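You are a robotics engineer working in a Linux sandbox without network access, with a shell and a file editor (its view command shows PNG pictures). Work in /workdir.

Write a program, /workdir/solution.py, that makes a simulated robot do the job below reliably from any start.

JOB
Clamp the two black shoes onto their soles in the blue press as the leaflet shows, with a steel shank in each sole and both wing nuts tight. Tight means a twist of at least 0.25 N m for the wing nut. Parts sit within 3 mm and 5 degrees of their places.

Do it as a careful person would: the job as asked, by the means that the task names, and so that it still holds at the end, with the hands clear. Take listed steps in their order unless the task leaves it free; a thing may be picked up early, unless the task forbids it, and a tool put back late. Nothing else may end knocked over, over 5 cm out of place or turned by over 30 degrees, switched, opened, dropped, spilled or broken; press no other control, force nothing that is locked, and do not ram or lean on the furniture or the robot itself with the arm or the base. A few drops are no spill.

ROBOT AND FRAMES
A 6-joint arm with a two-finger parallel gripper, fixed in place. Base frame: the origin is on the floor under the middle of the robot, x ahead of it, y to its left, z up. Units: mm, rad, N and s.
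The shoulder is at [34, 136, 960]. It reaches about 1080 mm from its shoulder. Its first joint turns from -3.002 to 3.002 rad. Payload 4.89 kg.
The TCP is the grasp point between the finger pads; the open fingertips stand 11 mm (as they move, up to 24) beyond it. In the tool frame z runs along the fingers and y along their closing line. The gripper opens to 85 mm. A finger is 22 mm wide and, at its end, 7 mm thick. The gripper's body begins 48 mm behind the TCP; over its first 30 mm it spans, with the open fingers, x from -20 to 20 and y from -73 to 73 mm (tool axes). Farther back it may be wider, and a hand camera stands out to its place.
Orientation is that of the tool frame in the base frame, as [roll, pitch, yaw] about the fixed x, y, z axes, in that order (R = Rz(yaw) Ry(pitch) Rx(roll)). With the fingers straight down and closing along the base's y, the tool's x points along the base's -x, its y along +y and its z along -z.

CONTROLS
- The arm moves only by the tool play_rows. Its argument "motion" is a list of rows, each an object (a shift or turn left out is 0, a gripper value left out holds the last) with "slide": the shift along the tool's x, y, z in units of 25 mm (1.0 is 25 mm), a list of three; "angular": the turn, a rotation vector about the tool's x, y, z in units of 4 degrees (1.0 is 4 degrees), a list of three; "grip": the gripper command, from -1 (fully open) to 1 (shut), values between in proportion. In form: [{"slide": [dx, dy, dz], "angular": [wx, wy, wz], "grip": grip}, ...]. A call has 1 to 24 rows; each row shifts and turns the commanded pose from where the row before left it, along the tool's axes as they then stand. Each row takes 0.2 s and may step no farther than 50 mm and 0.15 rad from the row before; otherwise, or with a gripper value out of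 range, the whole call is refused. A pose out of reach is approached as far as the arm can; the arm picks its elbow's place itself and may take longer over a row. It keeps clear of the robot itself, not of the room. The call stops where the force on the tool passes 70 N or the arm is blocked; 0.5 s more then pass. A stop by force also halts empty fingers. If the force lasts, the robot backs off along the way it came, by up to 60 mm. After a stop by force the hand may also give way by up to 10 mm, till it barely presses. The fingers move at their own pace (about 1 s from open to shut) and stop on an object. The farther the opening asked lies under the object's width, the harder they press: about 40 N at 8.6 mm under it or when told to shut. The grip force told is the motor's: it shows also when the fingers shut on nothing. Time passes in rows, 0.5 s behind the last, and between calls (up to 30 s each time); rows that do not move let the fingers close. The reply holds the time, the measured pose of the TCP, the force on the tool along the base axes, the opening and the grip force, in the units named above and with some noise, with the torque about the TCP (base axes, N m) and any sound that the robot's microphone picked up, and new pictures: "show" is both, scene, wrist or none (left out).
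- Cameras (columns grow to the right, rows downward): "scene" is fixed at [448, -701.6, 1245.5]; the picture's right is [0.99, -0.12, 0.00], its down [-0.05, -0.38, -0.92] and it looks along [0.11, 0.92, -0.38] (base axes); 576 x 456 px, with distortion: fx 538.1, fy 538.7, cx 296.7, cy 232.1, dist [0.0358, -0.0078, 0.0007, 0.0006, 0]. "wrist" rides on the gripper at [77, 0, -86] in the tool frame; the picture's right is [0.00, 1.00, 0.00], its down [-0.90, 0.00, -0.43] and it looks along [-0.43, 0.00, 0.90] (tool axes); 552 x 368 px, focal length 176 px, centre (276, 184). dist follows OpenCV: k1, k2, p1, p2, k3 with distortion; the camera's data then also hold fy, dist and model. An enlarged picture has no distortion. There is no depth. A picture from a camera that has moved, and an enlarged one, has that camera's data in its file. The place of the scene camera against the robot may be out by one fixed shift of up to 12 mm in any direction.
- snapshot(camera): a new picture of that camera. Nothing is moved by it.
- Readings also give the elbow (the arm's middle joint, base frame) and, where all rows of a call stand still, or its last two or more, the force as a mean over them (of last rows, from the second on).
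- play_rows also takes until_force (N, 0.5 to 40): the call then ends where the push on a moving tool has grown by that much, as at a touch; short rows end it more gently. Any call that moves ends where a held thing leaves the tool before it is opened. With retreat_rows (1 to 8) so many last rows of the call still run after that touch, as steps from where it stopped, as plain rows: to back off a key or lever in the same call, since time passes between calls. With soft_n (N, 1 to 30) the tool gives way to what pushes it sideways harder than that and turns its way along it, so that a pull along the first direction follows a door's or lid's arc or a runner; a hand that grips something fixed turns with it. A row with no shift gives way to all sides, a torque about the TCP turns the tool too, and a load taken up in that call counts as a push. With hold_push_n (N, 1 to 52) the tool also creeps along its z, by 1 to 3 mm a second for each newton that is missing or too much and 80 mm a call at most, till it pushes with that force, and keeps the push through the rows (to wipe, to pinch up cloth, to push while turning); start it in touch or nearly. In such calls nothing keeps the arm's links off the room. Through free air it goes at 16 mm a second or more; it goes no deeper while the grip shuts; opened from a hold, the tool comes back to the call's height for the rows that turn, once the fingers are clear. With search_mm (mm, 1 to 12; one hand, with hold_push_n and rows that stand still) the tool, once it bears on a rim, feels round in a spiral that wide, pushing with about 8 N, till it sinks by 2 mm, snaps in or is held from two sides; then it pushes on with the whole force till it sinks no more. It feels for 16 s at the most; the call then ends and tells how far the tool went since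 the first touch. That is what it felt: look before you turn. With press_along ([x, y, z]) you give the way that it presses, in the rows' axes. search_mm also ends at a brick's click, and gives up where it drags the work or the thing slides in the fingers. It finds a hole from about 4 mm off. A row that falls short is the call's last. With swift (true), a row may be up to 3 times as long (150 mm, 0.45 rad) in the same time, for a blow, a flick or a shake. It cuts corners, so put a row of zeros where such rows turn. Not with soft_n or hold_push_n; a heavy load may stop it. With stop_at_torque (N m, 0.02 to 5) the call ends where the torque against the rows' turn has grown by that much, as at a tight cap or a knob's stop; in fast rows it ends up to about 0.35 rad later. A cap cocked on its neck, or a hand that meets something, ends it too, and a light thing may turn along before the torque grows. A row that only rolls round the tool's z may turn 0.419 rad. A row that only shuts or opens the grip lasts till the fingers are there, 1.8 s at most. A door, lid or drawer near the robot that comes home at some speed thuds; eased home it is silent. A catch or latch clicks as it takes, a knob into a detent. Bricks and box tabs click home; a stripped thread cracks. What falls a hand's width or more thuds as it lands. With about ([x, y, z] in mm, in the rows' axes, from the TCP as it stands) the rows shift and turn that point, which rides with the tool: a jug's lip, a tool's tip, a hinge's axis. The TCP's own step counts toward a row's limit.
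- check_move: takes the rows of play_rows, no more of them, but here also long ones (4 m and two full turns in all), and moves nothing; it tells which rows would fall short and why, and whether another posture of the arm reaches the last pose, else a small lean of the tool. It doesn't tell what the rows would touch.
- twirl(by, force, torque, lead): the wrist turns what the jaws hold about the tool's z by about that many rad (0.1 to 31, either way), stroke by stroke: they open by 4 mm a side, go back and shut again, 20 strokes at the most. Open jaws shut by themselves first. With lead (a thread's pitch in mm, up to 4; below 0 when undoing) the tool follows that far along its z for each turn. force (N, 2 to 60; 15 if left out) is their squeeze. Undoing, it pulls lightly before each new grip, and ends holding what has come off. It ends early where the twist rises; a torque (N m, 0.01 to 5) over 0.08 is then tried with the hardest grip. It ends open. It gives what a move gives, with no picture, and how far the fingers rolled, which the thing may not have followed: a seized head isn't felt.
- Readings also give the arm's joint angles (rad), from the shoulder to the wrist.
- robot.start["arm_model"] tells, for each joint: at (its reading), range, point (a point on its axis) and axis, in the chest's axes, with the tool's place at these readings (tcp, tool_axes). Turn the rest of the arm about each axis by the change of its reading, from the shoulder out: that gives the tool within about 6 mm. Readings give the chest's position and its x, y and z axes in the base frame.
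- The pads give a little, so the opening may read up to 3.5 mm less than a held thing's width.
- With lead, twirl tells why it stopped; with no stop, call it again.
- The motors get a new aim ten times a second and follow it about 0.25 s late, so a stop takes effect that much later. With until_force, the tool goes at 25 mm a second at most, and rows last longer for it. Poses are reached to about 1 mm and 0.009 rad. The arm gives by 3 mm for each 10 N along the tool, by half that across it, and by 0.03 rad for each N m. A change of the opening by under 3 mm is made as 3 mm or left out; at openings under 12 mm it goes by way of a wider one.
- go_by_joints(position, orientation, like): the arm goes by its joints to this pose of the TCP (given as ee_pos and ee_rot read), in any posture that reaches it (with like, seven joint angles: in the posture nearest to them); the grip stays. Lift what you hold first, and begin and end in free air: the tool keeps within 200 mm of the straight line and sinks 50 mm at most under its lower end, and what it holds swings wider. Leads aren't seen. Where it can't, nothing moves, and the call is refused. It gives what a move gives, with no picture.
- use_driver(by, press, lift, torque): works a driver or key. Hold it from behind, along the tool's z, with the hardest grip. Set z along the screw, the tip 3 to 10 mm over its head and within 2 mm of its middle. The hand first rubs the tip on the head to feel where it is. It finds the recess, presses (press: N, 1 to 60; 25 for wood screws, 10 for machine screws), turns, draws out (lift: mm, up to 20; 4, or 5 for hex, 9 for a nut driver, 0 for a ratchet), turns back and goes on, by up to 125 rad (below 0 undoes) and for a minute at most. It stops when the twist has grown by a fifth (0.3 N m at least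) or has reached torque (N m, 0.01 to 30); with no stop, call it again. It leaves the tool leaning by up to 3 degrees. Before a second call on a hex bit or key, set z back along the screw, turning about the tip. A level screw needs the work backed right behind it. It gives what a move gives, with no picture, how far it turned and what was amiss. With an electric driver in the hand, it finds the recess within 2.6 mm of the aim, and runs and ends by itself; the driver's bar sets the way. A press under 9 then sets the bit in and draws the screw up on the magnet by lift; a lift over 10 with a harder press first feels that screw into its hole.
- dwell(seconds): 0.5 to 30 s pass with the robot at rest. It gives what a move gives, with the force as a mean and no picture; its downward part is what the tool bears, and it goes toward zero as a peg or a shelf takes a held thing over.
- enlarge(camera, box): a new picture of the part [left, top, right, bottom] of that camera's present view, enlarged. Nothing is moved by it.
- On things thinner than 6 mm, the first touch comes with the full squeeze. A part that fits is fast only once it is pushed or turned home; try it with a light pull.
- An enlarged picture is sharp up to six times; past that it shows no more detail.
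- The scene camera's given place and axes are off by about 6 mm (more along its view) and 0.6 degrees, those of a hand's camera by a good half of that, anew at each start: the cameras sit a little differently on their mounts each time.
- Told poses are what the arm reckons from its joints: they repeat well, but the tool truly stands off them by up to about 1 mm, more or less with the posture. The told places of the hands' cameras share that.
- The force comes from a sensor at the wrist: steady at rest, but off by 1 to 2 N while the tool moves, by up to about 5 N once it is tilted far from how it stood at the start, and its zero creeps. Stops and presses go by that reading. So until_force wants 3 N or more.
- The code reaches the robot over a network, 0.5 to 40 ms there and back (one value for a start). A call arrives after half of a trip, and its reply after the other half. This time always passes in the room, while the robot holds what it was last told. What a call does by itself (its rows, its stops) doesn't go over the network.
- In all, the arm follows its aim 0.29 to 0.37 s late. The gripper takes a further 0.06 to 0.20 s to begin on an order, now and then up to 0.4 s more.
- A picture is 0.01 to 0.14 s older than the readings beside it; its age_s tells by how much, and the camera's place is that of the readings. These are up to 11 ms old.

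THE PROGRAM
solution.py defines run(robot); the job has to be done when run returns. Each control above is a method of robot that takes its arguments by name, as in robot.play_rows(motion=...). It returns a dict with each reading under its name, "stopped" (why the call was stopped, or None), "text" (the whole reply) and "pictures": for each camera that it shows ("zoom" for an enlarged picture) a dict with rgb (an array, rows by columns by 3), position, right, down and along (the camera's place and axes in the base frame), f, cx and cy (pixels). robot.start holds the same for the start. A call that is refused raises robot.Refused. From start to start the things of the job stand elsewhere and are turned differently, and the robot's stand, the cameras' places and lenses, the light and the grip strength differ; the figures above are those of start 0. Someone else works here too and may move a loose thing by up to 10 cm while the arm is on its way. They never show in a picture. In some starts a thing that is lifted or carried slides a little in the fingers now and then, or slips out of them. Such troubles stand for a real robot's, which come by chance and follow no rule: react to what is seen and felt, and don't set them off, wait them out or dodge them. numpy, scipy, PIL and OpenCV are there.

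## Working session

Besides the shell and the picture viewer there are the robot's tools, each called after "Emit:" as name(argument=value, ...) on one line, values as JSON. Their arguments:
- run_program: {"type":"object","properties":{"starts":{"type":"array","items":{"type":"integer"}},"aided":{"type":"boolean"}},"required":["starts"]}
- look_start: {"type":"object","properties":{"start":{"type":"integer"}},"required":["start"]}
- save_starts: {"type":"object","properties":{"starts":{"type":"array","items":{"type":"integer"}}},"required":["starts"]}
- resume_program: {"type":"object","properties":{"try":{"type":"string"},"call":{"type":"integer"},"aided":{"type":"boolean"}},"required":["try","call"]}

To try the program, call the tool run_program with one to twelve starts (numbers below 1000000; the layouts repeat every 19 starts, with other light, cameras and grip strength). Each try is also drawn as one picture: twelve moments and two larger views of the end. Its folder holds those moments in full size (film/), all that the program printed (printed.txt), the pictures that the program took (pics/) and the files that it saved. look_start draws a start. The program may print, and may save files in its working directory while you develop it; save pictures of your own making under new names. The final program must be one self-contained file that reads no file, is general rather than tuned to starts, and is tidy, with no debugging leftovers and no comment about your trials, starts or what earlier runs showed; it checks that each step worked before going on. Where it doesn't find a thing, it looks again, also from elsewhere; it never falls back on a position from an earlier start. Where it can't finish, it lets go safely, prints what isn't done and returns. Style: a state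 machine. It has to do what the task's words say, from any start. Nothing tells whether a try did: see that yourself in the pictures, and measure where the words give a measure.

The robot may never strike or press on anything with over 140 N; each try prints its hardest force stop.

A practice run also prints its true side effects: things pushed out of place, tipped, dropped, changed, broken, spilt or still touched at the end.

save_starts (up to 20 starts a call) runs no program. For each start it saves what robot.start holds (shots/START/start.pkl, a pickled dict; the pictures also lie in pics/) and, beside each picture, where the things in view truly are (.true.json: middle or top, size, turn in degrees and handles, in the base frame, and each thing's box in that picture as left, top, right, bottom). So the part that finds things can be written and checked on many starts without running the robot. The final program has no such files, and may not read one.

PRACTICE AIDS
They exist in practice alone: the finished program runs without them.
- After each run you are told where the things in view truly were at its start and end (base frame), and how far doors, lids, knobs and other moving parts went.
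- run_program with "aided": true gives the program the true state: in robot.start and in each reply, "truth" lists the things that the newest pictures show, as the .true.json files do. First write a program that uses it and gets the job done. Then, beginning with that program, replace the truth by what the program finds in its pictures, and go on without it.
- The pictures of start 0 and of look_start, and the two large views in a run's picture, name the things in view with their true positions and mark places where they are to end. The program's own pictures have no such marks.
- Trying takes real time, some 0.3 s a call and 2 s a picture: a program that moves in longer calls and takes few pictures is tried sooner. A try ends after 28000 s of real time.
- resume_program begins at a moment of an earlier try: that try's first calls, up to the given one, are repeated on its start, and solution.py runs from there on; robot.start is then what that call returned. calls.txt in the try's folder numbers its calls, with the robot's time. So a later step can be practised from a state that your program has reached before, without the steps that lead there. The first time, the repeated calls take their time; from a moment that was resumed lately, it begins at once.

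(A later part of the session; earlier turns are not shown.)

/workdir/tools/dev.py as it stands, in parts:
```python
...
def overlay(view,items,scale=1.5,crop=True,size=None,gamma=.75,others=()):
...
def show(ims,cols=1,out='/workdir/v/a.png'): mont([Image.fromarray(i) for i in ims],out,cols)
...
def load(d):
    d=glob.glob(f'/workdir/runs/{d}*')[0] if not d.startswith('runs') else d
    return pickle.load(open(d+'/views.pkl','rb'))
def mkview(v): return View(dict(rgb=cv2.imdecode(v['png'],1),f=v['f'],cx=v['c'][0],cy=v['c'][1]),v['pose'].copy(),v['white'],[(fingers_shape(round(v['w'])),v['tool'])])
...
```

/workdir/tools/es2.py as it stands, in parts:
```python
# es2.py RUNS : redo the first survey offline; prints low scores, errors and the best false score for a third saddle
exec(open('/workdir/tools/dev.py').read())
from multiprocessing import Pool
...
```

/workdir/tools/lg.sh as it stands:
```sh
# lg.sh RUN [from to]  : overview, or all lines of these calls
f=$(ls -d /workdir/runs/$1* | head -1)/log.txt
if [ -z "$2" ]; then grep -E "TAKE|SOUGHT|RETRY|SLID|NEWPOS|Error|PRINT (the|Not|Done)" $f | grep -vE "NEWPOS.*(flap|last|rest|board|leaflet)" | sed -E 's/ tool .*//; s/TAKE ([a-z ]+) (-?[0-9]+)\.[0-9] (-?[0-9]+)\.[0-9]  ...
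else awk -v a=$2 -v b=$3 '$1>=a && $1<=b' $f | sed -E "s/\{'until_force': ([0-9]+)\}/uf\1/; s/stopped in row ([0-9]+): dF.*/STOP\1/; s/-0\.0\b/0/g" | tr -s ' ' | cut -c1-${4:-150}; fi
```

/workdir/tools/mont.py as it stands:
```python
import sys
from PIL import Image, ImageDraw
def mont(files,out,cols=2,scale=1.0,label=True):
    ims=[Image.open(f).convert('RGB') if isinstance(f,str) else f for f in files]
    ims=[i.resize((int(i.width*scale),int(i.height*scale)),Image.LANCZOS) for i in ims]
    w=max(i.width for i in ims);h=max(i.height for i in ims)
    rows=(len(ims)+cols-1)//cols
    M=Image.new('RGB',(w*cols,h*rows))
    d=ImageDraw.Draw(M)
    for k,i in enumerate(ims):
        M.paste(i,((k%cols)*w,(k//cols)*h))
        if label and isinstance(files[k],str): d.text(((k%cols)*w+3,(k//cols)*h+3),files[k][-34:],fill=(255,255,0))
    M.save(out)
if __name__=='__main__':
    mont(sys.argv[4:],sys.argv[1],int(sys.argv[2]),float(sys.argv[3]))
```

Emit:
run_program(starts=[223,225,228,229,231,232,233,234,235,236], aided=true)

```text
start 223: the program ran to its end; ended at 1314 s after 810 calls; force stops 0; side effects: none; picture: runs/033_start223/film.png
truly, at the start (base frame, mm): left gum cup sole middle [266.0, 694.0, 746.0], turned 46.0 degrees; left black shoe without sole middle [223.0, 797.0, 777.0], turned 44.0 degrees; press saddle middle [40.0, 792.0, 777.0], turned 44.0 degrees; steel shank middle [37.0, 665.0, 759.0], turned -38.0 degrees; press washer middle [103.0, 614.0, 759.0], turned -38.0 degrees; right gum cup sole middle [634.0, 323.0, 746.0], turned 45.0 degrees; right black shoe without sole middle [719.0, 257.0, 777.0], turned 46.0 degrees; press saddle middle [836.0, 186.0, 756.0], turned -125.0 degrees; steel shank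 middle [509.0, 191.0, 759.0], turned -47.0 degrees; press washer middle [567.0, 130.0, 759.0], turned -47.0 degrees; press beam middle [278.0, 580.0, 749.0], turned 45.0 degrees; wing nut middle [276.0, 714.0, 757.0], turned 123.0 degrees; wing nut middle [504.0, 300.0, 751.0], turned 134.0 degrees; far heel flap of the upper middle [828.0, 3.0, 806.0], turned to -0.0 degrees (shut 110.0, open 0.0); right hardware board middle [554.0, 143.0, 752.0], turned -47.0 degrees; right saddle rest middle [756.0, 177.0, 766.0], turned 45.0 degrees
truly, at the end (base frame, mm): left gum cup sole middle [371.0, 495.0, 768.0], turned 45.0 degrees; left black shoe without sole middle [370.0, 495.0, 806.0], turned 46.0 degrees; press saddle middle [356.0, 505.0, 827.0], turned 60.0 degrees; press washer middle [103.0, 614.0, 759.0], turned -38.0 degrees; right gum cup sole middle [444.0, 424.0, 768.0], turned 46.0 degrees; right black shoe without sole middle [444.0, 424.0, 806.0], turned 46.0 degrees; press saddle middle [436.0, 418.0, 838.0], turned -135.0 degrees; press washer middle [567.0, 130.0, 759.0], turned -47.0 degrees; press beam middle [408.0, 458.0, 788.0], turned -131.0 degrees; wing nut middle [104.0, 693.0, 748.0], turned -46.0 degrees; wing nut middle [504.0, 300.0, 751.0], turned 134.0 degrees; leaflet middle [567.0, 620.0, 873.0], turned -45.0 degrees
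truly, parts that move: far heel flap of the upper turns from 110 (shut) to 0 (open) degrees: -0 at the start, -0 to -0 on the way, -0 at the end; heel end flap of the upper turns from 110 (shut) to 0 (open) degrees: -0 at the start, -0 to -0 on the way, -0 at the end; near heel flap of the upper turns from 110 (shut) to 0 (open) degrees: -0 at the start, -0 to -0 on the way, -0 at the end
11 Not done: the right saddle is not in place; the beam is not in place; the left washer is not in plac

start 225: the program ran to its end; ended at 1716 s after 1008 calls; force stops 0; side effects: none; picture: runs/033_start225/film.png
truly, at the start (base frame, mm): left gum cup sole middle [306.0, 581.0, 746.0], turned 45.0 degrees; left black shoe without sole middle [244.0, 678.0, 777.0], turned 44.0 degrees; press saddle middle [147.0, 751.0, 777.0], turned 53.0 degrees; steel shank middle [95.0, 560.0, 759.0], turned -45.0 degrees; press washer middle [155.0, 500.0, 759.0], turned -45.0 degrees; right gum cup sole middle [670.0, 217.0, 746.0], turned 45.0 degrees; right black shoe without sole middle [750.0, 139.0, 777.0], turned 44.0 degrees; press saddle middle [909.0, 128.0, 752.0], turned 31.0 degrees; steel shank middle [523.0, 110.0, 759.0], turned -45.0 degrees; press washer middle [583.0, 51.0, 759.0], turned -45.0 degrees; press beam middle [314.0, 474.0, 749.0], turned 45.0 degrees; wing nut middle [73.0, 512.0, 751.0], turned -57.0 degrees; wing nut middle [652.0, 137.0, 751.0], turned -135.0 degrees; right hardware board middle [570.0, 64.0, 752.0], turned -45.0 degrees; right saddle rest middle [782.0, 60.0, 766.0], turned 45.0 degrees; far heel flap of the upper middle [863.0, -103.0, 806.0], turned to -0.0 degrees (shut 110.0, open 0.0)
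truly, at the end (base frame, mm): left gum cup sole middle [408.0, 388.0, 768.0], turned 45.0 degrees; left black shoe without sole middle [408.0, 387.0, 806.0], turned 45.0 degrees; press saddle middle [406.0, 387.0, 828.0], turned 45.0 degrees; press washer middle [155.0, 500.0, 759.0], turned -45.0 degrees; right gum cup sole middle [478.0, 319.0, 768.0], turned 45.0 degrees; right black shoe without sole middle [477.0, 319.0, 806.0], turned 45.0 degrees; press saddle middle [792.0, 48.0, 759.0], turned 52.0 degrees; press washer middle [583.0, 51.0, 759.0], turned -45.0 degrees; press beam middle [314.0, 474.0, 749.0], turned 45.0 degrees; wing nut middle [73.0, 512.0, 751.0], turned -57.0 degrees; wing nut middle [652.0, 137.0, 751.0], turned -135.0 degrees; heel end flap of the upper middle [809.0, -95.0, 804.0], turned to -0.0 degrees (shut 110.0, open 0.0); right saddle rest middle [776.0, 63.0, 766.0], turned 48.0 degrees; far heel flap of the upper middle [863.0, -103.0, 806.0], turned to -0.0 degrees (shut 110.0, open 0.0); near heel flap of the upper middle [818.0, -148.0, 806.0], turned to -0.0 degrees (shut 110.0, open 0.0); drilled beech last middle [972.0, -103.0, 795.0], turned -45.0 degrees
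truly, parts that move: far heel flap of the upper turns from 110 (shut) to 0 (open) degrees: -0 at the start, -0 to -0 on the way, -0 at the end; heel end flap of the upper turns from 110 (shut) to 0 (open) degrees: -0 at the start, -0 to -0 on the way, -0 at the end; near heel flap of the upper turns from 110 (shut) to 0 (open) degrees: -0 at the start, -0 to -0 on the way, -0 at the end
18 Not done: the right saddle is not in place; the beam is not in place; the left washer is not in plac

start 228: the program ran to its end; ended at 1559 s after 858 calls; force stops 0; side effects: none; picture: runs/033_start228/film.png
truly, at the start (base frame, mm): left gum cup sole middle [341.0, 546.0, 746.0], turned 45.0 degrees; left black shoe without sole middle [306.0, 667.0, 777.0], turned 48.0 degrees; press saddle middle [204.0, 731.0, 752.0], turned -147.0 degrees; steel shank middle [130.0, 524.0, 759.0], turned -45.0 degrees; press washer middle [190.0, 465.0, 759.0], turned -45.0 degrees; right gum cup sole middle [709.0, 179.0, 746.0], turned 44.0 degrees; right black shoe without sole middle [786.0, 102.0, 777.0], turned 45.0 degrees; press saddle middle [786.0, -93.0, 756.0], turned 53.0 degrees; steel shank middle [585.0, 68.0, 759.0], turned -48.0 degrees; press washer middle [641.0, 5.0, 759.0], turned -48.0 degrees; press beam middle [335.0, 430.0, 749.0], turned 46.0 degrees; wing nut middle [66.0, 598.0, 751.0], turned -28.0 degrees; wing nut middle [699.0, 187.0, 757.0], turned 10.0 degrees; leaflet middle [638.0, 479.0, 873.0], turned -45.0 degrees; left hardware board middle [177.0, 478.0, 752.0], turned -45.0 degrees
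truly, at the end (base frame, mm): left gum cup sole middle [443.0, 353.0, 768.0], turned 45.0 degrees; left black shoe without sole middle [443.0, 353.0, 806.0], turned 45.0 degrees; press saddle middle [440.0, 353.0, 828.0], turned 45.0 degrees; press washer middle [382.0, 386.0, 878.0], turned -47.0 degrees; right gum cup sole middle [512.0, 284.0, 768.0], turned 46.0 degrees; right black shoe without sole middle [512.0, 284.0, 806.0], turned 46.0 degrees; press saddle middle [512.0, 282.0, 828.0], turned 45.0 degrees; press washer middle [546.0, 222.0, 878.0], turned -14.0 degrees; press beam middle [464.0, 304.0, 868.0], turned -45.0 degrees; wing nut middle [546.0, 222.0, 891.0], turned -54.0 degrees; wing nut middle [381.0, 386.0, 891.0], turned 129.0 degrees; leaflet middle [638.0, 479.0, 873.0], turned -45.0 degrees; right hardware board middle [629.0, 19.0, 752.0], turned -48.0 degrees
truly, parts that move: heel end flap of the upper turns from 110 (shut) to 0 (open) degrees: -0 at the start, -0 to -0 on the way, -0 at the end; far heel flap of the upper turns from 110 (shut) to 0 (open) degrees: -0 at the start, -0 to -0 on the way, -0 at the end
7 Done.

start 229: the program ran to its end; ended at 1436 s after 813 calls; force stops 0; side effects: none; picture: runs/033_start229/film.png
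truly, at the start (base frame, mm): left gum cup sole middle [412.0, 617.0, 746.0], turned 45.0 degrees; left black shoe without sole middle [332.0, 682.0, 777.0], turned 47.0 degrees; press saddle middle [181.0, 693.0, 752.0], turned -142.0 degrees; steel shank middle [201.0, 595.0, 759.0], turned -45.0 degrees; press washer middle [261.0, 536.0, 759.0], turned -45.0 degrees; right gum cup sole middle [776.0, 253.0, 746.0], turned 45.0 degrees; right black shoe without sole middle [864.0, 189.0, 777.0], turned 49.0 degrees; press saddle middle [981.0, 79.0, 753.0], turned -143.0 degrees; steel shank middle [639.0, 125.0, 759.0], turned -44.0 degrees; press washer middle [700.0, 67.0, 759.0], turned -44.0 degrees; press beam middle [420.0, 509.0, 749.0], turned 45.0 degrees; wing nut middle [325.0, 522.0, 758.0], turned -89.0 degrees; wing nut middle [665.0, 205.0, 751.0], turned -105.0 degrees; left hardware board middle [248.0, 548.0, 752.0], turned -45.0 degrees; left saddle rest middle [254.0, 729.0, 766.0], turned 45.0 degrees
truly, at the end (base frame, mm): left gum cup sole middle [514.0, 424.0, 768.0], turned 45.0 degrees; left black shoe without sole middle [514.0, 424.0, 806.0], turned 45.0 degrees; press saddle middle [512.0, 424.0, 828.0], turned 45.0 degrees; press washer middle [452.0, 458.0, 878.0], turned -45.0 degrees; right gum cup sole middle [584.0, 354.0, 768.0], turned 46.0 degrees; right black shoe without sole middle [583.0, 354.0, 806.0], turned 46.0 degrees; press saddle middle [584.0, 353.0, 828.0], turned 45.0 degrees; press washer middle [616.0, 293.0, 878.0], turned -11.0 degrees; press beam middle [535.0, 374.0, 868.0], turned -45.0 degrees; wing nut middle [452.0, 457.0, 891.0], turned -52.0 degrees; wing nut middle [616.0, 293.0, 891.0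], turned -53.0 degrees; leaflet middle [709.0, 550.0, 873.0], turned -45.0 degrees; right hardware board middle [687.0, 79.0, 752.0], turned -44.0 degrees
truly, parts that move: far heel flap of the upper turns from 110 (shut) to 0 (open) degrees: -0 at the start, -0 to -0 on the way, -0 at the end; near heel flap of the upper turns from 110 (shut) to 0 (open) degrees: -0 at the start, -0 to -0 on the way, -0 at the end; heel end flap of the upper turns from 110 (shut) to 0 (open) degrees: -0 at the start, -0 to -0 on the way, -0 at the end
7 Done.

start 231: the program ran to its end; ended at 1446 s after 816 calls; force stops 0; side effects: none; picture: runs/033_start231/film.png
truly, at the start (base frame, mm): left gum cup sole middle [278.0, 560.0, 746.0], turned 45.0 degrees; left black shoe without sole middle [207.0, 642.0, 777.0], turned 44.0 degrees; press saddle middle [54.0, 684.0, 752.0], turned -150.0 degrees; steel shank middle [60.0, 524.0, 759.0], turned -45.0 degrees; press washer middle [119.0, 465.0, 759.0], turned -45.0 degrees; right gum cup sole middle [634.0, 182.0, 746.0], turned 45.0 degrees; right black shoe without sole middle [709.0, 107.0, 777.0], turned 45.0 degrees; press saddle middle [788.0, 14.0, 759.0], turned -30.0 degrees; steel shank middle [502.0, 76.0, 759.0], turned -47.0 degrees; press washer middle [559.0, 15.0, 759.0], turned -47.0 degrees; press beam middle [278.0, 439.0, 749.0], turned 45.0 degrees; wing nut middle [275.0, 549.0, 757.0], turned -170.0 degrees; wing nut middle [715.0, -96.0, 751.0], turned 92.0 degrees; left hardware board middle [106.0, 478.0, 752.0], turned -45.0 degrees; left saddle rest middle [113.0, 658.0, 766.0], turned 45.0 degrees
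truly, at the end (base frame, mm): left gum cup sole middle [372.0, 353.0, 768.0], turned 45.0 degrees; left black shoe without sole middle [372.0, 352.0, 806.0], turned 45.0 degrees; press saddle middle [371.0, 352.0, 828.0], turned 45.0 degrees; press washer middle [311.0, 386.0, 878.0], turned -67.0 degrees; right gum cup sole middle [441.0, 284.0, 768.0], turned 46.0 degrees; right black shoe without sole middle [441.0, 284.0, 806.0], turned 46.0 degrees; press saddle middle [441.0, 282.0, 828.0], turned 45.0 degrees; press washer middle [475.0, 222.0, 878.0], turned -15.0 degrees; press beam middle [393.0, 304.0, 868.0], turned -45.0 degrees; wing nut middle [311.0, 386.0, 891.0], turned -48.0 degrees; wing nut middle [475.0, 222.0, 891.0], turned 126.0 degrees; leaflet middle [567.0, 479.0, 873.0], turned -45.0 degrees; right hardware board middle [547.0, 28.0, 752.0], turned -47.0 degrees; right saddle rest middle [746.0, 24.0, 766.0], turned 45.0 degrees
truly, parts that move: heel end flap of the upper turns from 110 (shut) to 0 (open) degrees: -0 at the start, -0 to -0 on the way, -0 at the end; far heel flap of the upper turns from 110 (shut) to 0 (open) degrees: -0 at the start, -0 to -0 on the way, -0 at the end; near heel flap of the upper turns from 110 (shut) to 0 (open) degrees: -0 at the start, -0 to -0 on the way, -0 at the end
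7 Done.

start 232: the program ran to its end; ended at 1348 s after 853 calls; force stops 0; side effects: none; picture: runs/033_start232/film.png
truly, at the start (base frame, mm): left gum cup sole middle [270.0, 546.0, 746.0], turned 45.0 degrees; left black shoe without sole middle [192.0, 618.0, 777.0], turned 43.0 degrees; press saddle middle [36.0, 701.0, 752.0], turned 41.0 degrees; steel shank middle [60.0, 524.0, 759.0], turned -45.0 degrees; press washer middle [119.0, 465.0, 759.0], turned -45.0 degrees; right gum cup sole middle [634.0, 182.0, 746.0], turned 45.0 degrees; right black shoe without sole middle [712.0, 112.0, 777.0], turned 41.0 degrees; press saddle middle [822.0, 61.0, 752.0], turned 53.0 degrees; steel shank middle [534.0, 45.0, 759.0], turned -45.0 degrees; press washer middle [593.0, -15.0, 759.0], turned -45.0 degrees; press beam middle [278.0, 439.0, 749.0], turned 45.0 degrees; wing nut middle [57.0, 453.0, 751.0], turned 159.0 degrees; wing nut middle [453.0, 86.0, 751.0], turned -11.0 degrees; right hardware board middle [581.0, -2.0, 752.0], turned -45.0 degrees; right saddle rest middle [746.0, 24.0, 766.0], turned 45.0 degrees; near heel flap of the upper middle [783.0, -184.0, 806.0], turned to -0.0 degrees (shut 110.0, open 0.0)
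truly, at the end (base frame, mm): left gum cup sole middle [372.0, 352.0, 768.0], turned 44.0 degrees; left black shoe without sole middle [372.0, 352.0, 806.0], turned 45.0 degrees; press saddle middle [371.0, 351.0, 828.0], turned 45.0 degrees; press washer middle [311.0, 386.0, 879.0], turned -69.0 degrees; right gum cup sole middle [442.0, 284.0, 768.0], turned 46.0 degrees; right black shoe without sole middle [441.0, 283.0, 806.0], turned 45.0 degrees; press saddle middle [440.0, 282.0, 828.0], turned 45.0 degrees; press washer middle [476.0, 218.0, 890.0], turned 1.0 degrees; press beam middle [393.0, 304.0, 868.0], turned -45.0 degrees; wing nut middle [57.0, 453.0, 751.0], turned 159.0 degrees; leaflet middle [567.0, 479.0, 873.0], turned -45.0 degrees
truly, parts that move: near heel flap of the upper turns from 110 (shut) to 0 (open) degrees: -0 at the start, -0 to -0 on the way, -0 at the end; heel end flap of the upper turns from 110 (shut) to 0 (open) degrees: -0 at the start, -0 to -0 on the way, -0 at the end; far heel flap of the upper turns from 110 (shut) to 0 (open) degrees: -0 at the start, -0 to -0 on the way, -0 at the end
12 Not done: the right washer is not in place; the left wing nut is not in place; the right wing nut is

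start 233: the program ran to its end; ended at 1573 s after 885 calls; force stops 0; side effects: none; picture: runs/033_start233/film.png
truly, at the start (base frame, mm): left gum cup sole middle [341.0, 758.0, 746.0], turned 45.0 degrees; left black shoe without sole middle [266.0, 833.0, 777.0], turned 45.0 degrees; press saddle middle [231.0, 950.0, 758.0], turned 5.0 degrees; steel shank middle [130.0, 736.0, 759.0], turned -45.0 degrees; press washer middle [190.0, 677.0, 759.0], turned -45.0 degrees; right gum cup sole middle [705.0, 394.0, 746.0], turned 45.0 degrees; right black shoe without sole middle [796.0, 331.0, 777.0], turned 46.0 degrees; press saddle middle [855.0, 223.0, 752.0], turned 34.0 degrees; steel shank middle [594.0, 243.0, 759.0], turned -44.0 degrees; press washer middle [654.0, 184.0, 759.0], turned -44.0 degrees; press beam middle [345.0, 642.0, 749.0], turned 46.0 degrees; wing nut middle [97.0, 885.0, 751.0], turned -152.0 degrees; wing nut middle [651.0, 454.0, 751.0], turned 98.0 degrees; right hardware board middle [641.0, 197.0, 752.0], turned -44.0 degrees; near heel flap of the upper middle [853.0, 28.0, 806.0], turned to -0.0 degrees (shut 110.0, open 0.0); far heel flap of the upper middle [898.0, 74.0, 806.0], turned to -0.0 degrees (shut 110.0, open 0.0)
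truly, at the end (base frame, mm): left gum cup sole middle [443.0, 566.0, 768.0], turned 45.0 degrees; left black shoe without sole middle [443.0, 566.0, 806.0], turned 45.0 degrees; press saddle middle [441.0, 566.0, 828.0], turned 45.0 degrees; press washer middle [382.0, 598.0, 878.0], turned -73.0 degrees; right gum cup sole middle [513.0, 496.0, 768.0], turned 46.0 degrees; right black shoe without sole middle [512.0, 497.0, 806.0], turned 46.0 degrees; press saddle middle [512.0, 495.0, 828.0], turned 45.0 degrees; press washer middle [546.0, 434.0, 878.0], turned -44.0 degrees; press beam middle [463.0, 516.0, 868.0], turned -45.0 degrees; wing nut middle [546.0, 435.0, 891.0], turned 127.0 degrees; wing nut middle [381.0, 599.0, 891.0], turned 130.0 degrees; leaflet middle [638.0, 691.0, 873.0], turned -45.0 degrees; right hardware board middle [641.0, 197.0, 752.0], turned -44.0 degrees; right saddle rest middle [817.0, 236.0, 766.0], turned 45.0 degrees
truly, parts that move: near heel flap of the upper turns from 110 (shut) to 0 (open) degrees: -0 at the start, -0 to -0 on the way, -0 at the end; far heel flap of the upper turns from 110 (shut) to 0 (open) degrees: -0 at the start, -0 to -0 on the way, -0 at the end; heel end flap of the upper turns from 110 (shut) to 0 (open) degrees: -0 at the start, -0 to -0 on the way, -0 at the end
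9 Done.

start 234: the program ran to its end; ended at 1500 s after 831 calls; force stops 0; side effects: none; picture: runs/033_start234/film.png
truly, at the start (base frame, mm): left gum cup sole middle [199.0, 617.0, 746.0], turned 45.0 degrees; left black shoe without sole middle [129.0, 691.0, 777.0], turned 48.0 degrees; press saddle middle [10.0, 761.0, 757.0], turned -137.0 degrees; steel shank middle [-11.0, 595.0, 759.0], turned -45.0 degrees; press washer middle [48.0, 536.0, 759.0], turned -45.0 degrees; right gum cup sole middle [563.0, 253.0, 746.0], turned 45.0 degrees; right black shoe without sole middle [644.0, 188.0, 777.0], turned 44.0 degrees; press saddle middle [738.0, 121.0, 752.0], turned 77.0 degrees; steel shank middle [424.0, 134.0, 759.0], turned -45.0 degrees; press washer middle [483.0, 74.0, 759.0], turned -45.0 degrees; press beam middle [203.0, 505.0, 749.0], turned 46.0 degrees; wing nut middle [59.0, 454.0, 751.0], turned 129.0 degrees; wing nut middle [605.0, -23.0, 751.0], turned -20.0 degrees; right hardware board middle [470.0, 87.0, 752.0], turned -45.0 degrees; right saddle rest middle [676.0, 95.0, 766.0], turned 45.0 degrees; heel end flap of the upper middle [703.0, -59.0, 804.0], turned to -0.0 degrees (shut 110.0, open 0.0)
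truly, at the end (base frame, mm): left gum cup sole middle [302.0, 424.0, 768.0], turned 45.0 degrees; left black shoe without sole middle [302.0, 424.0, 806.0], turned 45.0 degrees; press saddle middle [300.0, 424.0, 828.0], turned 45.0 degrees; press washer middle [240.0, 458.0, 878.0], turned -73.0 degrees; right gum cup sole middle [371.0, 354.0, 768.0], turned 45.0 degrees; right black shoe without sole middle [370.0, 354.0, 806.0], turned 46.0 degrees; press saddle middle [371.0, 353.0, 828.0], turned 45.0 degrees; press washer middle [404.0, 293.0, 878.0], turned -16.0 degrees; press beam middle [323.0, 375.0, 868.0], turned 135.0 degrees; wing nut middle [240.0, 457.0, 891.0], turned -52.0 degrees; wing nut middle [404.0, 293.0, 891.0], turned 130.0 degrees; leaflet middle [497.0, 550.0, 873.0], turned -45.0 degrees; right hardware board middle [470.0, 87.0, 752.0], turned -45.0 degrees; right saddle rest middle [677.0, 95.0, 766.0], turned 45.0 degrees
truly, parts that move: heel end flap of the upper turns from 110 (shut) to 0 (open) degrees: -0 at the start, -0 to -0 on the way, -0 at the end; far heel flap of the upper turns from 110 (shut) to 0 (open) degrees: -0 at the start, -0 to -0 on the way, -0 at the end; near heel flap of the upper turns from 110 (shut) to 0 (open) degrees: -0 at the start, -0 to -0 on the way, -0 at the end
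7 Done.

start 235: the program ran to its end; ended at 1429 s after 803 calls; force stops 0; side effects: none; picture: runs/033_start235/film.png
truly, at the start (base frame, mm): left gum cup sole middle [412.0, 687.0, 746.0], turned 45.0 degrees; left black shoe without sole middle [337.0, 762.0, 777.0], turned 45.0 degrees; press saddle middle [294.0, 863.0, 757.0], turned -141.0 degrees; steel shank middle [170.0, 699.0, 759.0], turned -44.0 degrees; press washer middle [231.0, 640.0, 759.0], turned -44.0 degrees; right gum cup sole middle [785.0, 326.0, 746.0], turned 45.0 degrees; right black shoe without sole middle [868.0, 256.0, 777.0], turned 45.0 degrees; press saddle middle [967.0, 216.0, 752.0], turned 44.0 degrees; steel shank middle [693.0, 172.0, 759.0], turned -48.0 degrees; press washer middle [750.0, 110.0, 759.0], turned -48.0 degrees; press beam middle [420.0, 580.0, 749.0], turned 45.0 degrees; wing nut middle [208.0, 874.0, 751.0], turned 107.0 degrees; wing nut middle [733.0, 382.0, 751.0], turned 132.0 degrees; left hardware board middle [218.0, 653.0, 752.0], turned -44.0 degrees; left saddle rest middle [263.0, 800.0, 766.0], turned 53.0 degrees
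truly, at the end (base frame, mm): left gum cup sole middle [514.0, 494.0, 768.0], turned 45.0 degrees; left black shoe without sole middle [514.0, 494.0, 806.0], turned 45.0 degrees; press saddle middle [512.0, 494.0, 828.0], turned 45.0 degrees; press washer middle [452.0, 528.0, 878.0], turned -66.0 degrees; right gum cup sole middle [583.0, 426.0, 768.0], turned 45.0 degrees; right black shoe without sole middle [583.0, 426.0, 806.0], turned 45.0 degrees; press saddle middle [583.0, 425.0, 828.0], turned 45.0 degrees; press washer middle [616.0, 364.0, 878.0], turned -13.0 degrees; press beam middle [534.0, 446.0, 868.0], turned -45.0 degrees; wing nut middle [616.0, 364.0, 891.0], turned 126.0 degrees; wing nut middle [452.0, 528.0, 891.0], turned -53.0 degrees; leaflet middle [709.0, 620.0, 873.0], turned -45.0 degrees; right hardware board middle [738.0, 123.0, 752.0], turned -48.0 degrees; right saddle rest middle [888.0, 166.0, 766.0], turned 45.0 degrees
truly, parts that move: heel end flap of the upper turns from 110 (shut) to 0 (open) degrees: -0 at the start, -0 to -0 on the way, -0 at the end; far heel flap of the upper turns from 110 (shut) to 0 (open) degrees: -0 at the start, -0 to -0 on the way, -0 at the end
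7 Done.

start 236: the program ran to its end; ended at 1439 s after 820 calls; force stops 0; side effects: none; picture: runs/033_start236/film.png
truly, at the start (base frame, mm): left gum cup sole middle [374.0, 593.0, 746.0], turned 45.0 degrees; left black shoe without sole middle [292.0, 653.0, 777.0], turned 45.0 degrees; press saddle middle [311.0, 827.0, 752.0], turned 24.0 degrees; steel shank middle [156.0, 560.0, 759.0], turned -48.0 degrees; press washer middle [212.0, 497.0, 759.0], turned -48.0 degrees; right gum cup sole middle [740.0, 217.0, 746.0], turned 45.0 degrees; right black shoe without sole middle [822.0, 143.0, 777.0], turned 44.0 degrees; press saddle middle [969.0, 82.0, 752.0], turned -134.0 degrees; steel shank middle [625.0, 100.0, 759.0], turned -45.0 degrees; press washer middle [685.0, 41.0, 759.0], turned -45.0 degrees; press beam middle [378.0, 475.0, 749.0], turned 46.0 degrees; wing nut middle [361.0, 568.0, 757.0], turned 3.0 degrees; wing nut middle [601.0, 205.0, 751.0], turned -17.0 degrees; right hardware board middle [672.0, 53.0, 752.0], turned -45.0 degrees
truly, at the end (base frame, mm): left gum cup sole middle [478.0, 389.0, 768.0], turned 45.0 degrees; left black shoe without sole middle [477.0, 388.0, 806.0], turned 45.0 degrees; press saddle middle [475.0, 388.0, 828.0], turned 45.0 degrees; press washer middle [416.0, 422.0, 878.0], turned -49.0 degrees; right gum cup sole middle [549.0, 320.0, 768.0], turned 45.0 degrees; right black shoe without sole middle [549.0, 320.0, 806.0], turned 45.0 degrees; press saddle middle [548.0, 319.0, 828.0], turned 45.0 degrees; press washer middle [581.0, 257.0, 878.0], turned -8.0 degrees; press beam middle [499.0, 339.0, 868.0], turned -45.0 degrees; wing nut middle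 [417.0, 422.0, 891.0], turned 127.0 degrees; wing nut middle [581.0, 258.0, 891.0], turned -53.0 degrees; leaflet middle [673.0, 514.0, 873.0], turned -45.0 degrees; right hardware board middle [672.0, 53.0, 752.0], turned -45.0 degrees; right saddle rest middle [852.0, 60.0, 766.0], turned 45.0 degrees
truly, parts that move: far heel flap of the upper turns from 110 (shut) to 0 (open) degrees: -0 at the start, -0 to -0 on the way, -0 at the end; heel end flap of the upper turns from 110 (shut) to 0 (open) degrees: -0 at the start, -0 to -0 on the way, -0 at the end
7 Done.
```

```bash
cd /workdir; for s in 223 225 232 233; do bash tools/lg.sh 033_start$s | sed -E 's/\[[-0-9. ]*\] saddle s=/ s=/g; s/\| err[^;]*//g' | cut -c1-2600; done
```

```text
 36 TAKE wing nut 87 273 6; 52 RETRY the wing nut has slipped out of the fingers; 67 SOUGHT wing nut [ 96 327 94] true ([93, 268, 15], 126) found 126 ; 73 TAKE wing nut 96 275 21; 98 TAKE sole 66 266 0;112 #52 SLID 0.79 1.5 [-1.5 -0.1 0.6 -0.5 -0.1 0.2] sole s=0.70 ;122 #54 SLID 0.78 0.8 [0.1 -0.0 0.1 -0.4 0.2 0.2] sole s=0.69 ;142 TAKE sole 64 -257 1;156 #65 SLID 0.79 1.2 [-0.6 0.2 -0.6 0.0 0.5 0.2] sole s=0.69 ;178 TAKE shank -117 -262 17;192 #77 SLID 0.73 1.0 [-0.0 -0.1 1.5 0.0 -1.9 -0.1] shank s=0.64 ;210 TAKE shank -116 406 18;245 TAKE shoe 108 370 -0;261 RETRY the shoe has slipped out of the fingers;276 SOUGHT shoe [ 77 279 132] true ([89, 312, 37], 0) found 1 ;293 TAKE shoe 90 313 0;307 #108 SLID 0.82 1.1 [0.9 -0.0 0.2 -0.1 -0.4 -0.0] shoe s=0.69 ;309 RETRY the shoe has slipped out of the fingers;324 SOUGHT shoe [ 84 297 116] true ([92, 312, 37], 0) found 0 ;341 TAKE shoe 93 312 -0;352 NEWPOS left black shoe without sole [ 92.8 311.6 37.3] -1 0;377 TAKE shoe 78 -365 -0;410 TAKE saddle -25 494 37;448 TAKE saddle 109 -497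 16;464 RETRY the saddle has slipped out of the fingers;479 SOUGHT saddle [ 101 -489 78] true ([132, -512, 17], 99) found 99 ;496 TAKE saddle 132 -512 16;536 TAKE saddle 50 -450 36;556 #175 SLID 0.86 1.0  s=0.63 ;577 TAKE beam -6 176 9;595 RETRY the beam has slipped out of the fingers;610 SOUGHT beam [ -4 15 191] true ([5, 32, 128], 0) NOT FOUND;621 TAKE saddle 0 -52 87;627 RETRY the saddle lies otherwise than expected;634 TAKE saddle -0 -52 87;649 NEWPOS press beam [ 4.6 35.1 136.3] 138 16;652 NEWPOS press beam [-1. -1.7 48.3] -176 29;656 NEWPOS right black shoe without sole [ 0.4 -51.2 65.3] 0 0;666 #204 SLID 0.90 9.4  s=0.37 ;677 #205 SLID 0.89 6.3  s=0.39 ;677 RETRY the saddle has swung round in the fingers;678 RETRY the hand cannot stand where it should;696 SOUGHT saddle [ 5 -50 84] true ([-9, -50, 98], 26) NOT FOUND;729 SOUGHT beam [ 7 -9 34] true ([-1, -2, 48], 29) found 29 ;741 SOUGHT saddle [23 58 27] true ([-5, 68, 87], 5) NOT FOUND;774 SOUGHT saddle [ 4 56 31] true ([-5, 68, 87], 5) NOT FOUND;807 SOUGHT saddle [39 54 21] true ([-5, 68, 87], 5) NOT FOUND;810 PRINT Not done: the right saddle is not in place; the beam is not in place; the left washer is not in place; the rig;
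 36 TAKE sole 65 257 0; 71 TAKE sole 63 -257 0; 85 #33 SLID 0.84 0.8 [0.8 -0.0 0.1 -0.0 -0.0 0.0] sole s=0.71 ; 99 TAKE sole 59 259 -0;113 #43 SLID 0.81 0.7 [-0.6 0.2 0.1 0.6 -0.0 -0.3] sole s=0.73 ;125 #45 SLID 0.84 11.7 [0.2 -0.2 0.7 0.1 4.3 0.2] sole s=0.30 ;145 TAKE shank -115 -229 18;162 #57 SLID 0.90 1.8 [-0.4 -0.1 0.6 -0.0 1.7 0.1] shank s=0.55 ;178 TAKE shank -98 390 17;215 TAKE shoe 90 370 -0;251 TAKE shoe 65 -369 0;252 NEWPOS right black shoe without sole [ 39.2 -365.9 37. ] -2 0;254 RETRY the shoe is not where it should be;268 SOUGHT shoe [ 66 -370 1] true ([39, -366, 37], 0) found 1 ;274 TAKE shoe 38 -367 0;290 RETRY the shoe has slipped out of the fingers;305 SOUGHT shoe [ 37 -357 81] true ([38, -367, 37], 0) found 0 ;322 TAKE shoe 37 -367 0;356 TAKE saddle 72 489 37;398 TAKE saddle 169 -488 12;414 RETRY the saddle has slipped out of the fingers;429 SOUGHT saddle [ 113 -467 90] true ([129, -477, 12], 90) found 90 ;446 TAKE saddle 127 -477 11;486 RETRY the saddle is not where it should be;500 SOUGHT saddle [ 35 -447 38] true ([25, -506, 31], 180) found 180 ;500 TAKE saddle 23 -505 32;518 NEWPOS press saddle [ 46.4 -258.4 12. ] 91 90;525 RETRY the saddle is not where it should be;539 SOUGHT saddle [ 60 -260 12] true ([46, -258, 12], 90) found 89 ;539 TAKE saddle 44 -258 12;556 #156 SLID 0.68 2.0  s=0.55 ;574 RETRY the saddle is not where it should be;588 SOUGHT saddle [ 35 -447 38] true ([38, -462, 17], 100) found 100 ;588 TAKE saddle 36 -462 18;630 RETRY the saddle is not where it should be;644 SOUGHT saddle [ 35 -447 38] true ([61, -442, 40], 90) found 90 ;644 TAKE saddle 60 -441 39;685 RETRY the saddle is not where it should be;699 SOUGHT saddle [ 35 -447 38] true ([43, -447, 49], 98) found 101 ;699 TAKE saddle 42 -446 49;716 #189 SLID 0.67 4.5  s=0.45 ;735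 RETRY the saddle is not where it should be;749 SOUGHT saddle [ 35 -447 38] true ([33, -467, 20], 107) found 106 ;749 TAKE saddle 32 -466 20;786 RETRY the saddle is not where it should be;800 SOUGHT saddle [ 35 -447 38] true ([19, -455, 15], 90) found 90 ;800 TAKE saddle 18 -455 15;839 RETRY the saddle is not where it should be;853 SOUGHT saddle [ 26 -447 38] true ([16, -457, 15], 90) found 90 ;853 TAKE saddle 14 -456 15;889 RETRY the saddle is not where it should be;903 SOUGHT saddle [ 26 -447 38] true ([20, -500, 31], 180) found 179 ;903 TAKE saddle 19 -499 31;928 RETRY the saddle is not where it should be;942 SOUGHT saddle [ 60 -260 12] true ([46, -258, 12], 90) found 89 ;942 TAKE saddle 45 -258 11;959 #242 SLID 0.67 2.1  s=0.54 ;968 #243 SLID 0.70 3.2  s=0.49 ;991 RETRY the saddle is 
 48 SOUGHT wing nut [-152 341 3] true ([-152, 343, 11], 0) found 1 ; 48 TAKE sole 63 258 2; 62 #23 SLID 0.77 8.7 [-0.8 0.0 0.9 -0.4 3.0 -0.3] sole s=0.33 ; 76 #25 SLID 0.74 1.0 [0.1 -0.0 0.1 -0.3 0.3 0.0] sole s=0.61 ; 99 TAKE sole 64 -257 -0;126 #38 SLID 0.75 1.0 [0.0 0.0 -0.1 0.2 0.3 0.1] sole s=0.65 ;144 TAKE shank -103 -283 18;158 #49 SLID 0.65 0.8 [-0.1 0.0 1.4 0.0 -1.9 0.0] shank s=0.56 ;161 #50 SLID 0.87 1.1 [-1.0 -0.0 -0.3 0.0 1.5 -0.1] shank s=0.65 ;187 TAKE shank -99 390 20;221 TAKE shoe 59 365 0;258 TAKE shoe 70 -362 -0;293 TAKE saddle 8 532 13;301 RETRY something is in the way to the saddle;317 SOUGHT saddle [ 8 532 12] true ([8, 533, 12], 90) found 91 ;323 TAKE saddle 8 532 12;337 #94 SLID 0.66 4.8  s=0.39 ;348 TAKE saddle 79 380 13;386 TAKE saddle 16 448 36;425 TAKE saddle 110 -474 12;442 #122 SLID 0.78 2.9  s=0.67 ;460 TAKE saddle 36 -447 36;501 TAKE beam -5 175 9;514 RETRY the beam has slipped out of the fingers;530 SOUGHT beam [ -6 176 39] true ([-5, 174, 9], 0) found 0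 ;547 TAKE beam -6 173 9;564 #154 SLID 0.73 0.7 [0.4 -0.0 0.0 -0.0 0.2 0.0] beam s=0.63 ;582 TAKE washer -99 306 20;613 TAKE washer -103 -367 19;625 NEWPOS press washer [ -90.2 -361.2 9.5] -36 180;625 RETRY the fingers missed the washer;634 RETRY the washer is not where it should be;648 SOUGHT washer [-103 -367 20] true ([-90, -361, 9], 180) found 1 ;648 TAKE washer -90 -361 8;674 RETRY the washer has slipped out of the fingers;691 SOUGHT washer [ -20 -116 161] true ([-21, -119, 150], 108) NOT FOUND;730 SOUGHT washer [-13 102 34] true ([-20, 116, 139], 0) NOT FOUND;763 SOUGHT washer [-57 93 24] true ([-20, 116, 139], 0) found 0 ;763 TAKE washer -114 230 18;766 RETRY the washer is not where it should be;780 SOUGHT washer [-114 230 19] true ([-20, 116, 139], 0) NOT FOUND;813 SOUGHT washer [125 -22 26] true ([-21, -119, 150], 108) found 0 ;813 TAKE washer 174 42 141;816 RETRY the washer is not where it should be;830 SOUGHT washer [175 42 142] true ([-20, 116, 139], 0) found 0 ;836 RETRY the washer is not where it should be;850 SOUGHT washer [109 88 19] true ([-20, 116, 139], 0) NOT FOUND;853 PRINT Not done: the right washer is not in place; the left wing nut is not in place; the right wing nut is not in pl;
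 36 TAKE sole 64 258 0; 53 #22 SLID 0.77 1.2 [-0.0 -0.1 -0.1 -0.7 0.3 0.5] sole s=0.64 ; 71 TAKE sole 63 -258 2; 88 #34 SLID 0.72 1.7 [-1.4 0.2 0.1 0.1 0.4 0.1] sole s=0.62 ;111 TAKE shank -99 390 19;145 TAKE shank -121 -286 17;183 TAKE shoe 64 365 -0;201 #64 SLID 0.53 4.2 [-0.7 -1.0 -2.9 -0.2 -1.4 0.6] shoe s=0.43 ;220 TAKE shoe 85 -366 -0;259 TAKE saddle 122 470 17;270 NEWPOS press saddle [119.5 467.2 18.8] -39 88;272 RETRY the arm stopped: fell short;273 RETRY the hand cannot stand where it should;290 SOUGHT saddle [122 468 14] true ([119, 467, 19], 87) found 89 ;296 TAKE saddle 119 468 17;321 TAKE saddle 80 378 13;322 NEWPOS press saddle [ 38.7 331.6 12.8] 2 90;325 RETRY the saddle is not where it should be;340 SOUGHT saddle [ 80 379 13] true ([39, 332, 13], 90) found 90 ;346 TAKE saddle 38 332 12;383 TAKE saddle 35 -449 34;421 TAKE saddle 48 -484 12;456 TAKE saddle 36 -448 36;494 TAKE beam -14 172 9;532 TAKE washer -100 306 18;563 TAKE washer -119 -370 18;601 TAKE wing nut 68 -176 -0;641 NEWPOS wing nut [-20.2 115.9 157.8] 113 0;661 NEWPOS wing nut [-20.2 115.9 154.8] 113 0;681 NEWPOS wing nut [-20.2 115.9 151.8] 113 0;690 TAKE wing nut -19 520 -0;716 TAKE wing nut -22 360 -0;761 NEWPOS wing nut [ -19.7 -116.7 157.8] 113 0;781 NEWPOS wing nut [ -19.7 -116.7 154.8] 113 0;801 NEWPOS wing nut [ -19.7 -116.7 151.8] 113 0;838 PRINT the right wing nut bears 0.74 N m;864 PRINT the left wing nut bears 0.53 N m;882 PRINT the right wing nut bears 0.67 N m;885 PRINT Done.;
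```

```bash
cd /workdir && bash tools/lg.sh 033_start225 446 486 170 | grep -vE "== CH" | sed 's/ M \[[^]]*\]//' | cut -c1-150; grep -E "rest" runs/033_start225/log.txt | cut -c1-130; bash tools/lg.sh 033_start225 539 575 170 | grep -E "PLACE|held|SLID|uf7"
```

```text
446 #130 settle saddle v [108] 127.5 -477.2 11.6 90.0 0 3.6 s=0.70 | err [-1.4 -0.3 -0.4] -0.3 tilt 90
446 == FETCH cpu 148 
446 TAKE saddle 127.5 -477.2 11.6 90.0 0 3.6 tool 142.9 -499.4 29.1 0.0 0 3.6 w 15.8 cpu 148
449 #132 settle saddle v [109] 127.7 -477.0 12.3 90.0 0.0 3.8 s=0.78 | err [-1.2 -0.1 0.3] -0.2 tilt 90
450 play 143.3 -498.5 99.0 0.1 -0.2 3.6 w 27.5 ff 0.0 F [-1.3 0.2 0.3] 
451 play uf10 143.4 -498.7 54.7 0.1 -0.2 3.6 w 27.5 ff 0.0 F [-1.6 -0.3 -0. ] 
453 #133 settle saddle v [110] 127.7 -477.0 12.1 90.0 0.0 3.7 s=0.77 | err [-1.1 -0. 0.1] -0.2 tilt 90
454 play uf6 143.2 -499.3 29.4 0.1 -0.2 3.6 w 27.5 ff 0.2 F [-1.3 0.1 0.5] 
456 #134 settle saddle v [111] 127.7 -476.9 12.0 90.0 0 3.7 s=0.76 | err [-1.1 0. 0. ] -0.2 tilt 90
457 play 143.3 -499.4 29.7 0.1 -0.2 3.6 w 15.9 ff 29.0 F [-1.3 0.5 0.7] 
460 #135 held 0.76 0.4 [0.1 0.0 0.4 -0.1 -0.2 0] saddle v [112] 127.7 -477.3 41.6 90.0 0.0 3.6 s=0.74 | err [-1.2 -0.4 -0.4] -0.3 tilt 90
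460 == PLACE cpu 149 34.7 -440.2 50.5 44.8 0.1 0.0 tool 48.8 -444.0 79.2 -45.2 0.1 0.0
463 #136 held 0.70 2.4 [0.6 -0.3 2.3 -0.1 -1.8 -0.2] saddle v [113] 34.8 -439.9 83.9 44.8 0.4 0.2 s=0.63 | err [-0.7 0.2 0. ] 0.2 tilt 45
464 play uf10 49.0 -443.7 89.1 -45.1 0.1 0.2 w 15.9 ff 29.0 F [-1.3 -0.4 -0. ] 
472 #137 held 0.69 2.1 [0.5 -0.3 1.8 -0.1 -1.8 -0.2] saddle v [114] 34.9 -440.3 56.1 45.0 0.3 0.2 s=0.65 | err [-1.4 0.4 0.2] 0.2 tilt 45
473 play uf7 49.1 -444.1 77.9 -45.4 0.3 0.2 w 15.9 ff 29.2 F [-0.9 -0.5 6.1] 
474 play 49.2 -443.9 77.8 -45.4 0.5 0.2 w 25.9 ff 0.0 F [-1.5 -0.2 0.8] 
475 play 49.2 -443.9 77.8 -45.4 0.5 0.2 w 37.3 ff 0.1 F [-1.6 -0.1 0.7] 
476 play 49.2 -443.9 77.8 -45.4 0.5 0.2 w 48.1 ff 0.1 F [-1.6 -0.1 0.7] 
477 play 49.2 -443.9 77.8 -45.4 0.5 0.2 w 59.1 ff 0.1 F [-1.6 -0.1 0.7] 
478 play 49.2 -443.9 77.8 -45.4 0.5 0.2 w 69.9 ff 0.1 F [-1.6 -0.1 0.7] 
484 play 74.7 -317.4 129.7 -0.1 -0.1 0.1 w 85.3 ff 0.1 F [-1.5 -0. 0.7] 
486 #138 polish saddle v [116] 44.5 -464.1 25.8 5.8 -4.6 1.9 s=0.14 | err [19.6 41.8 -5.1] 4.9 tilt 180
486 #139 settle saddle v [116] 44.1 -465.4 24.6 5.2 -6.1 3.5 s=0.14 | err [19.2 40.5 -6.3] 6.5 tilt 180
486 RETRY the saddle is not where it should be
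486 PRINT CHECK: the saddle is not where it should be
486 == RECOVER cpu 150 
 36   #15 search rest v [6] 25.6 -447.6 1.4 -0.2 0.1 0.0 s=0.84 | err [ -43.2 -937.9    1.1] -7.9 tilt 0
 36   #16 search rest v [6] 68.1 488.3 0.6 -0.3 -0.0 7.4 s=0.72 | err [-0.9 -1.2  0.4] -0.5 tilt 0
413   NEWPOS right saddle rest [  32.  -442.2   26. ] 3 0
553 #155 held 0.70 0.6 [-0.2 0.0 -0.2 -0.1 0.7 0.0] saddle v [134] 44.8 -257.9 42.3 90.0 0.0 90.7 s=0.68 | err [-0.8 -0.2 0.3] -0.2 tilt 90
553 == PLACE cpu 215 34.7 -440.2 50.5 44.8 0.1 0.0 tool 48.8 -444.0 79.2 -45.2 0.1 0.0
556 #156 SLID 0.68 2.0 [0.9 -0.1 1.6 -0.2 -1.0 -0.1] saddle v [135] 33.8 -441.3 82.2 45.2 -0.2 1.1 s=0.55 | err [-1.8 -1.3 -0.8] 1.2 tilt 46
560 #157 held 0.69 0.3 [0 0.1 -0.3 -0.2 -0.1 0] saddle v [136] 35.1 -439.9 56.4 44.8 0.2 0.0 s=0.68 | err [-1.9 -1.3 -0.6] 1.1 tilt 45
561 play uf7 50.4 -442.8 78.1 -44.1 2.0 -1.7 w 15.9 ff 29.1 F [-1.8 -0.3 2.7] M [0.05, -0.05, 0.2] 
```

```bash
cd /workdir && for d in runs/02[2-6]_* runs/03[013]_*; do [ -f $d/log.txt ] && awk -v d=${d#runs/} '/RETRY.*(slipped|left the fing)/{w=1} w&&/SOUGHT/{sub(/\| err.*/,""); sub(/ *[0-9]+ SOUGHT/,""); gsub(/ +/," "); s=s";"$0; w=0} /PRINT Done/{ok="OK"} END{if(s) print d,ok,s}' $d/log.txt; done | sed 's/_start/:/; s/true //g; s/,//g'; bash tools/lg.sh 033_start233 259 275 200 | cut -c1-200 | tail -9
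```

```text
030:209  ; washer [-19 116 178] ([-23 92 140] 0) NOT FOUND
030:214  ; shank [-91 352 83] ([-100 395 20] 0) found 0 ; shoe [ 1 -50 29] ([-1 -48 67] 0) NOT FOUND
030:215 OK ; saddle [ 36 400 109] ([13 329 12] 90) found 90 
031:219 OK ; shoe [ 65 -273 123] ([72 -298 37] 0) found 0 
031:220 OK ; shank [-31 -54 34] ([-30 -54 27] 0) found 1 
031:227 OK ; washer [-21 116 146] ([-21 116 139] 0) found 0 
031:237 OK ; shoe [ 64 364 30] ([65 364 38] 0) found 0 
033:223  ; wing nut [ 96 327 94] ([93 268 15] 126) found 126 ; shoe [ 77 279 132] ([89 312 37] 0) found 1 ; shoe [ 84 297 116] ([92 312 37] 0) found 0 ; saddle [ 101 -489 78] ([132 -512 17] 99) found 99 ; beam [ -4 15 191] ([5 32 128] 0) NOT FOUND
033:225  ; shoe [ 37 -357 81] ([38 -367 37] 0) found 0 ; saddle [ 113 -467 90] ([129 -477 12] 90) found 90 
033:232  ; beam [ -6 176 39] ([-5 174 9] 0) found 0 ; washer [ -20 -116 161] ([-21 -119 150] 108) NOT FOUND
269 #80 settle saddle v [59] 121.7 468.1 14.1 83.1 -1.2 -39.3 s=0.49 | err [-1.3 -1.4 -4.7] 2.7 tilt 87
270 NEWPOS press saddle [119.5 467.2 18.8] -39 88
270 play 175.2 415.5 36.4 -0.8 14.8 -129.7 w 16.4 ff 28.7 F [-0.9 -0.1 0.3] M [0.08, -0.1, -0.05] 
272 RETRY the arm stopped: fell short
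272 PRINT FETCH: the arm stopped: fell short
272 == RECOVER cpu 100 
273 RETRY the hand cannot stand where it should
274 play uf7 175.2 415.3 36.3 -0.7 14.8 -129.5 w 16.4 ff 28.3 F [-1.3 0.3 0.2] M [-0.02, -0.15, -0.03] STOP7
275 play 175.2 415.3 36.4 -0.7 14.8 -129.5 w 25.2 ff 0.0 F [-1. 0.2 0. ] M [0.01, -0.12, -0.02] 
```

```bash
cd /workdir && bash tools/lg.sh 033_start223 595 745 170 | grep -E "search|settle" | cut -c1-130;  bash tools/lg.sh 033_start232 668 692 170 | grep -E "search|held|SLID|stop" | cut -c1-150; python3 - <<'E'
exec(open('/workdir/tools/dev.py').read())
ims=[]
for run,calls in (('033_start223',[601,604,686,689]),('033_start232',[682,685])):
    V,F=load(run)
    for c in calls:
        i=min(range(len(V)),key=lambda i:abs(V[i]['call']-c));im=overlay(mkview(V[i]),[],.95,crop=False);cv2.putText(im,str(i),(3,12),0,.45,(255,255,0));ims.append(im)
show(ims,3)
E
```

```text
604 #184 search beam v [147] 83.1 -25.8 49.0 121.4 3.3 135.7 s=0.40 | err [ 77.8 -57.4 -79.3] -1.3 tilt 0
610 #185 search beam v [149] 80.0 -38.8 52.2 90.6 0.2 136.7 s=0.26 | err [ 74.7 -70.4 -76.1] -0.3 tilt 0
616 #187 settle saddle v [151] 0.0 -52.3 87.8 0.0 0 -0.9 s=0.50 | err [ 0.3 -0.4 -0.4] 0.0 tilt 0
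621 #189 settle saddle v [153] -2.2 50.1 87.2 0.0 0.0 -0.1 s=0.45 | err [ 0.3 -0.6 -1. ] -0.1 tilt 0
624 #191 settle saddle v [154] -1.4 -56.4 83.3 0 0 179.0 s=0.61 | err [-1.1 -4.5 -4.9] 179.9 tilt 0
627 #193 settle saddle v [155] -0.5 -52.3 87.1 0 0.0 179.0 s=0.71 | err [-0.2 -0.4 -1.1] 180.0 tilt 0
634 #195 settle saddle v [157] -0.1 -52.4 87.8 0 0 179.0 s=0.58 | err [ 0.2 -0.6 -0.4] -180.0 tilt 0
637 #197 settle saddle v [158] -1.5 -56.3 83.1 0.0 0 178.9 s=0.61 | err [-1.2 -4.4 -5.1] 179.9 tilt 0
640 #199 settle saddle v [159] -0.3 -52.3 86.9 0.0 0.0 179.0 s=0.69 | err [-0. -0.4 -1.3] -180.0 tilt 0
644 #200 settle saddle v [160] -0.4 -52.4 86.8 0.0 0.0 179.1 s=0.74 | err [-0.1 -0.5 -1.4] -179.9 tilt 0
647 #201 settle saddle v [161] -0.4 -52.3 86.6 0 0.0 179.1 s=0.74 | err [-0.1 -0.4 -1.6] -180.0 tilt 0
690 #206 search saddle v [167] -5.4 -48.3 57.6 10.6 -12.0 -0.5 s=0.47 | err [ 4. 1.5 -40.6] 179.5 tilt 26
696 #207 search saddle v [169] -9.8 -44.5 62.6 10.5 -11.5 -3.9 s=0.34 | err [ -0.3 5.2 -35.6] 176.1 tilt 26
717 #208 search beam v [176] 7.0 -9.1 33.8 89.7 -3.2 2.9 s=0.34 | err [ 8. -7.4 -14.5] -1.1 tilt 29
717 #209 search saddle v [176] 23.4 58.0 26.7 -14.1 -17.9 14.5 s=0.51 | err [ 28. -10.3 -60.5] -0.5 tilt 5
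723 #210 search beam v [178] -0.8 -1.8 48.4 -28.0 -5.1 3.6 s=0.72 | err [ 0.3 -0.1 0.1] -0.4 tilt 29
729 #211 search beam v [180] -0.8 -1.7 47.3 -28.4 -5.4 3.6 s=0.72 | err [ 0.3 -0.1 -1. ] -0.4 tilt 29
735 #212 search saddle v [182] 28.5 55.5 27.0 -17.8 -8.7 12.7 s=0.53 | err [ 33.1 -12.8 -60.2] -2.3 tilt 5
741 #213 search saddle v [184] 17.1 66.3 43.6 -1.0 2.7 14.7 s=0.53 | err [ 21.7 -2. -43.6] -0.4 tilt 5
685 #181 search washer v [157] -20.2 -88.4 20.1 -4.8 4.3 -0.6 s=0.52 | err [ 1.2 31. -129.3] 0.0 tilt 108
691 #182 search washer v [159] -20.3 -87.9 23.3 13.0 0.7 -0.4 s=0.47 | err [ 1. 31.2 -126.2] 0 tilt 108
```

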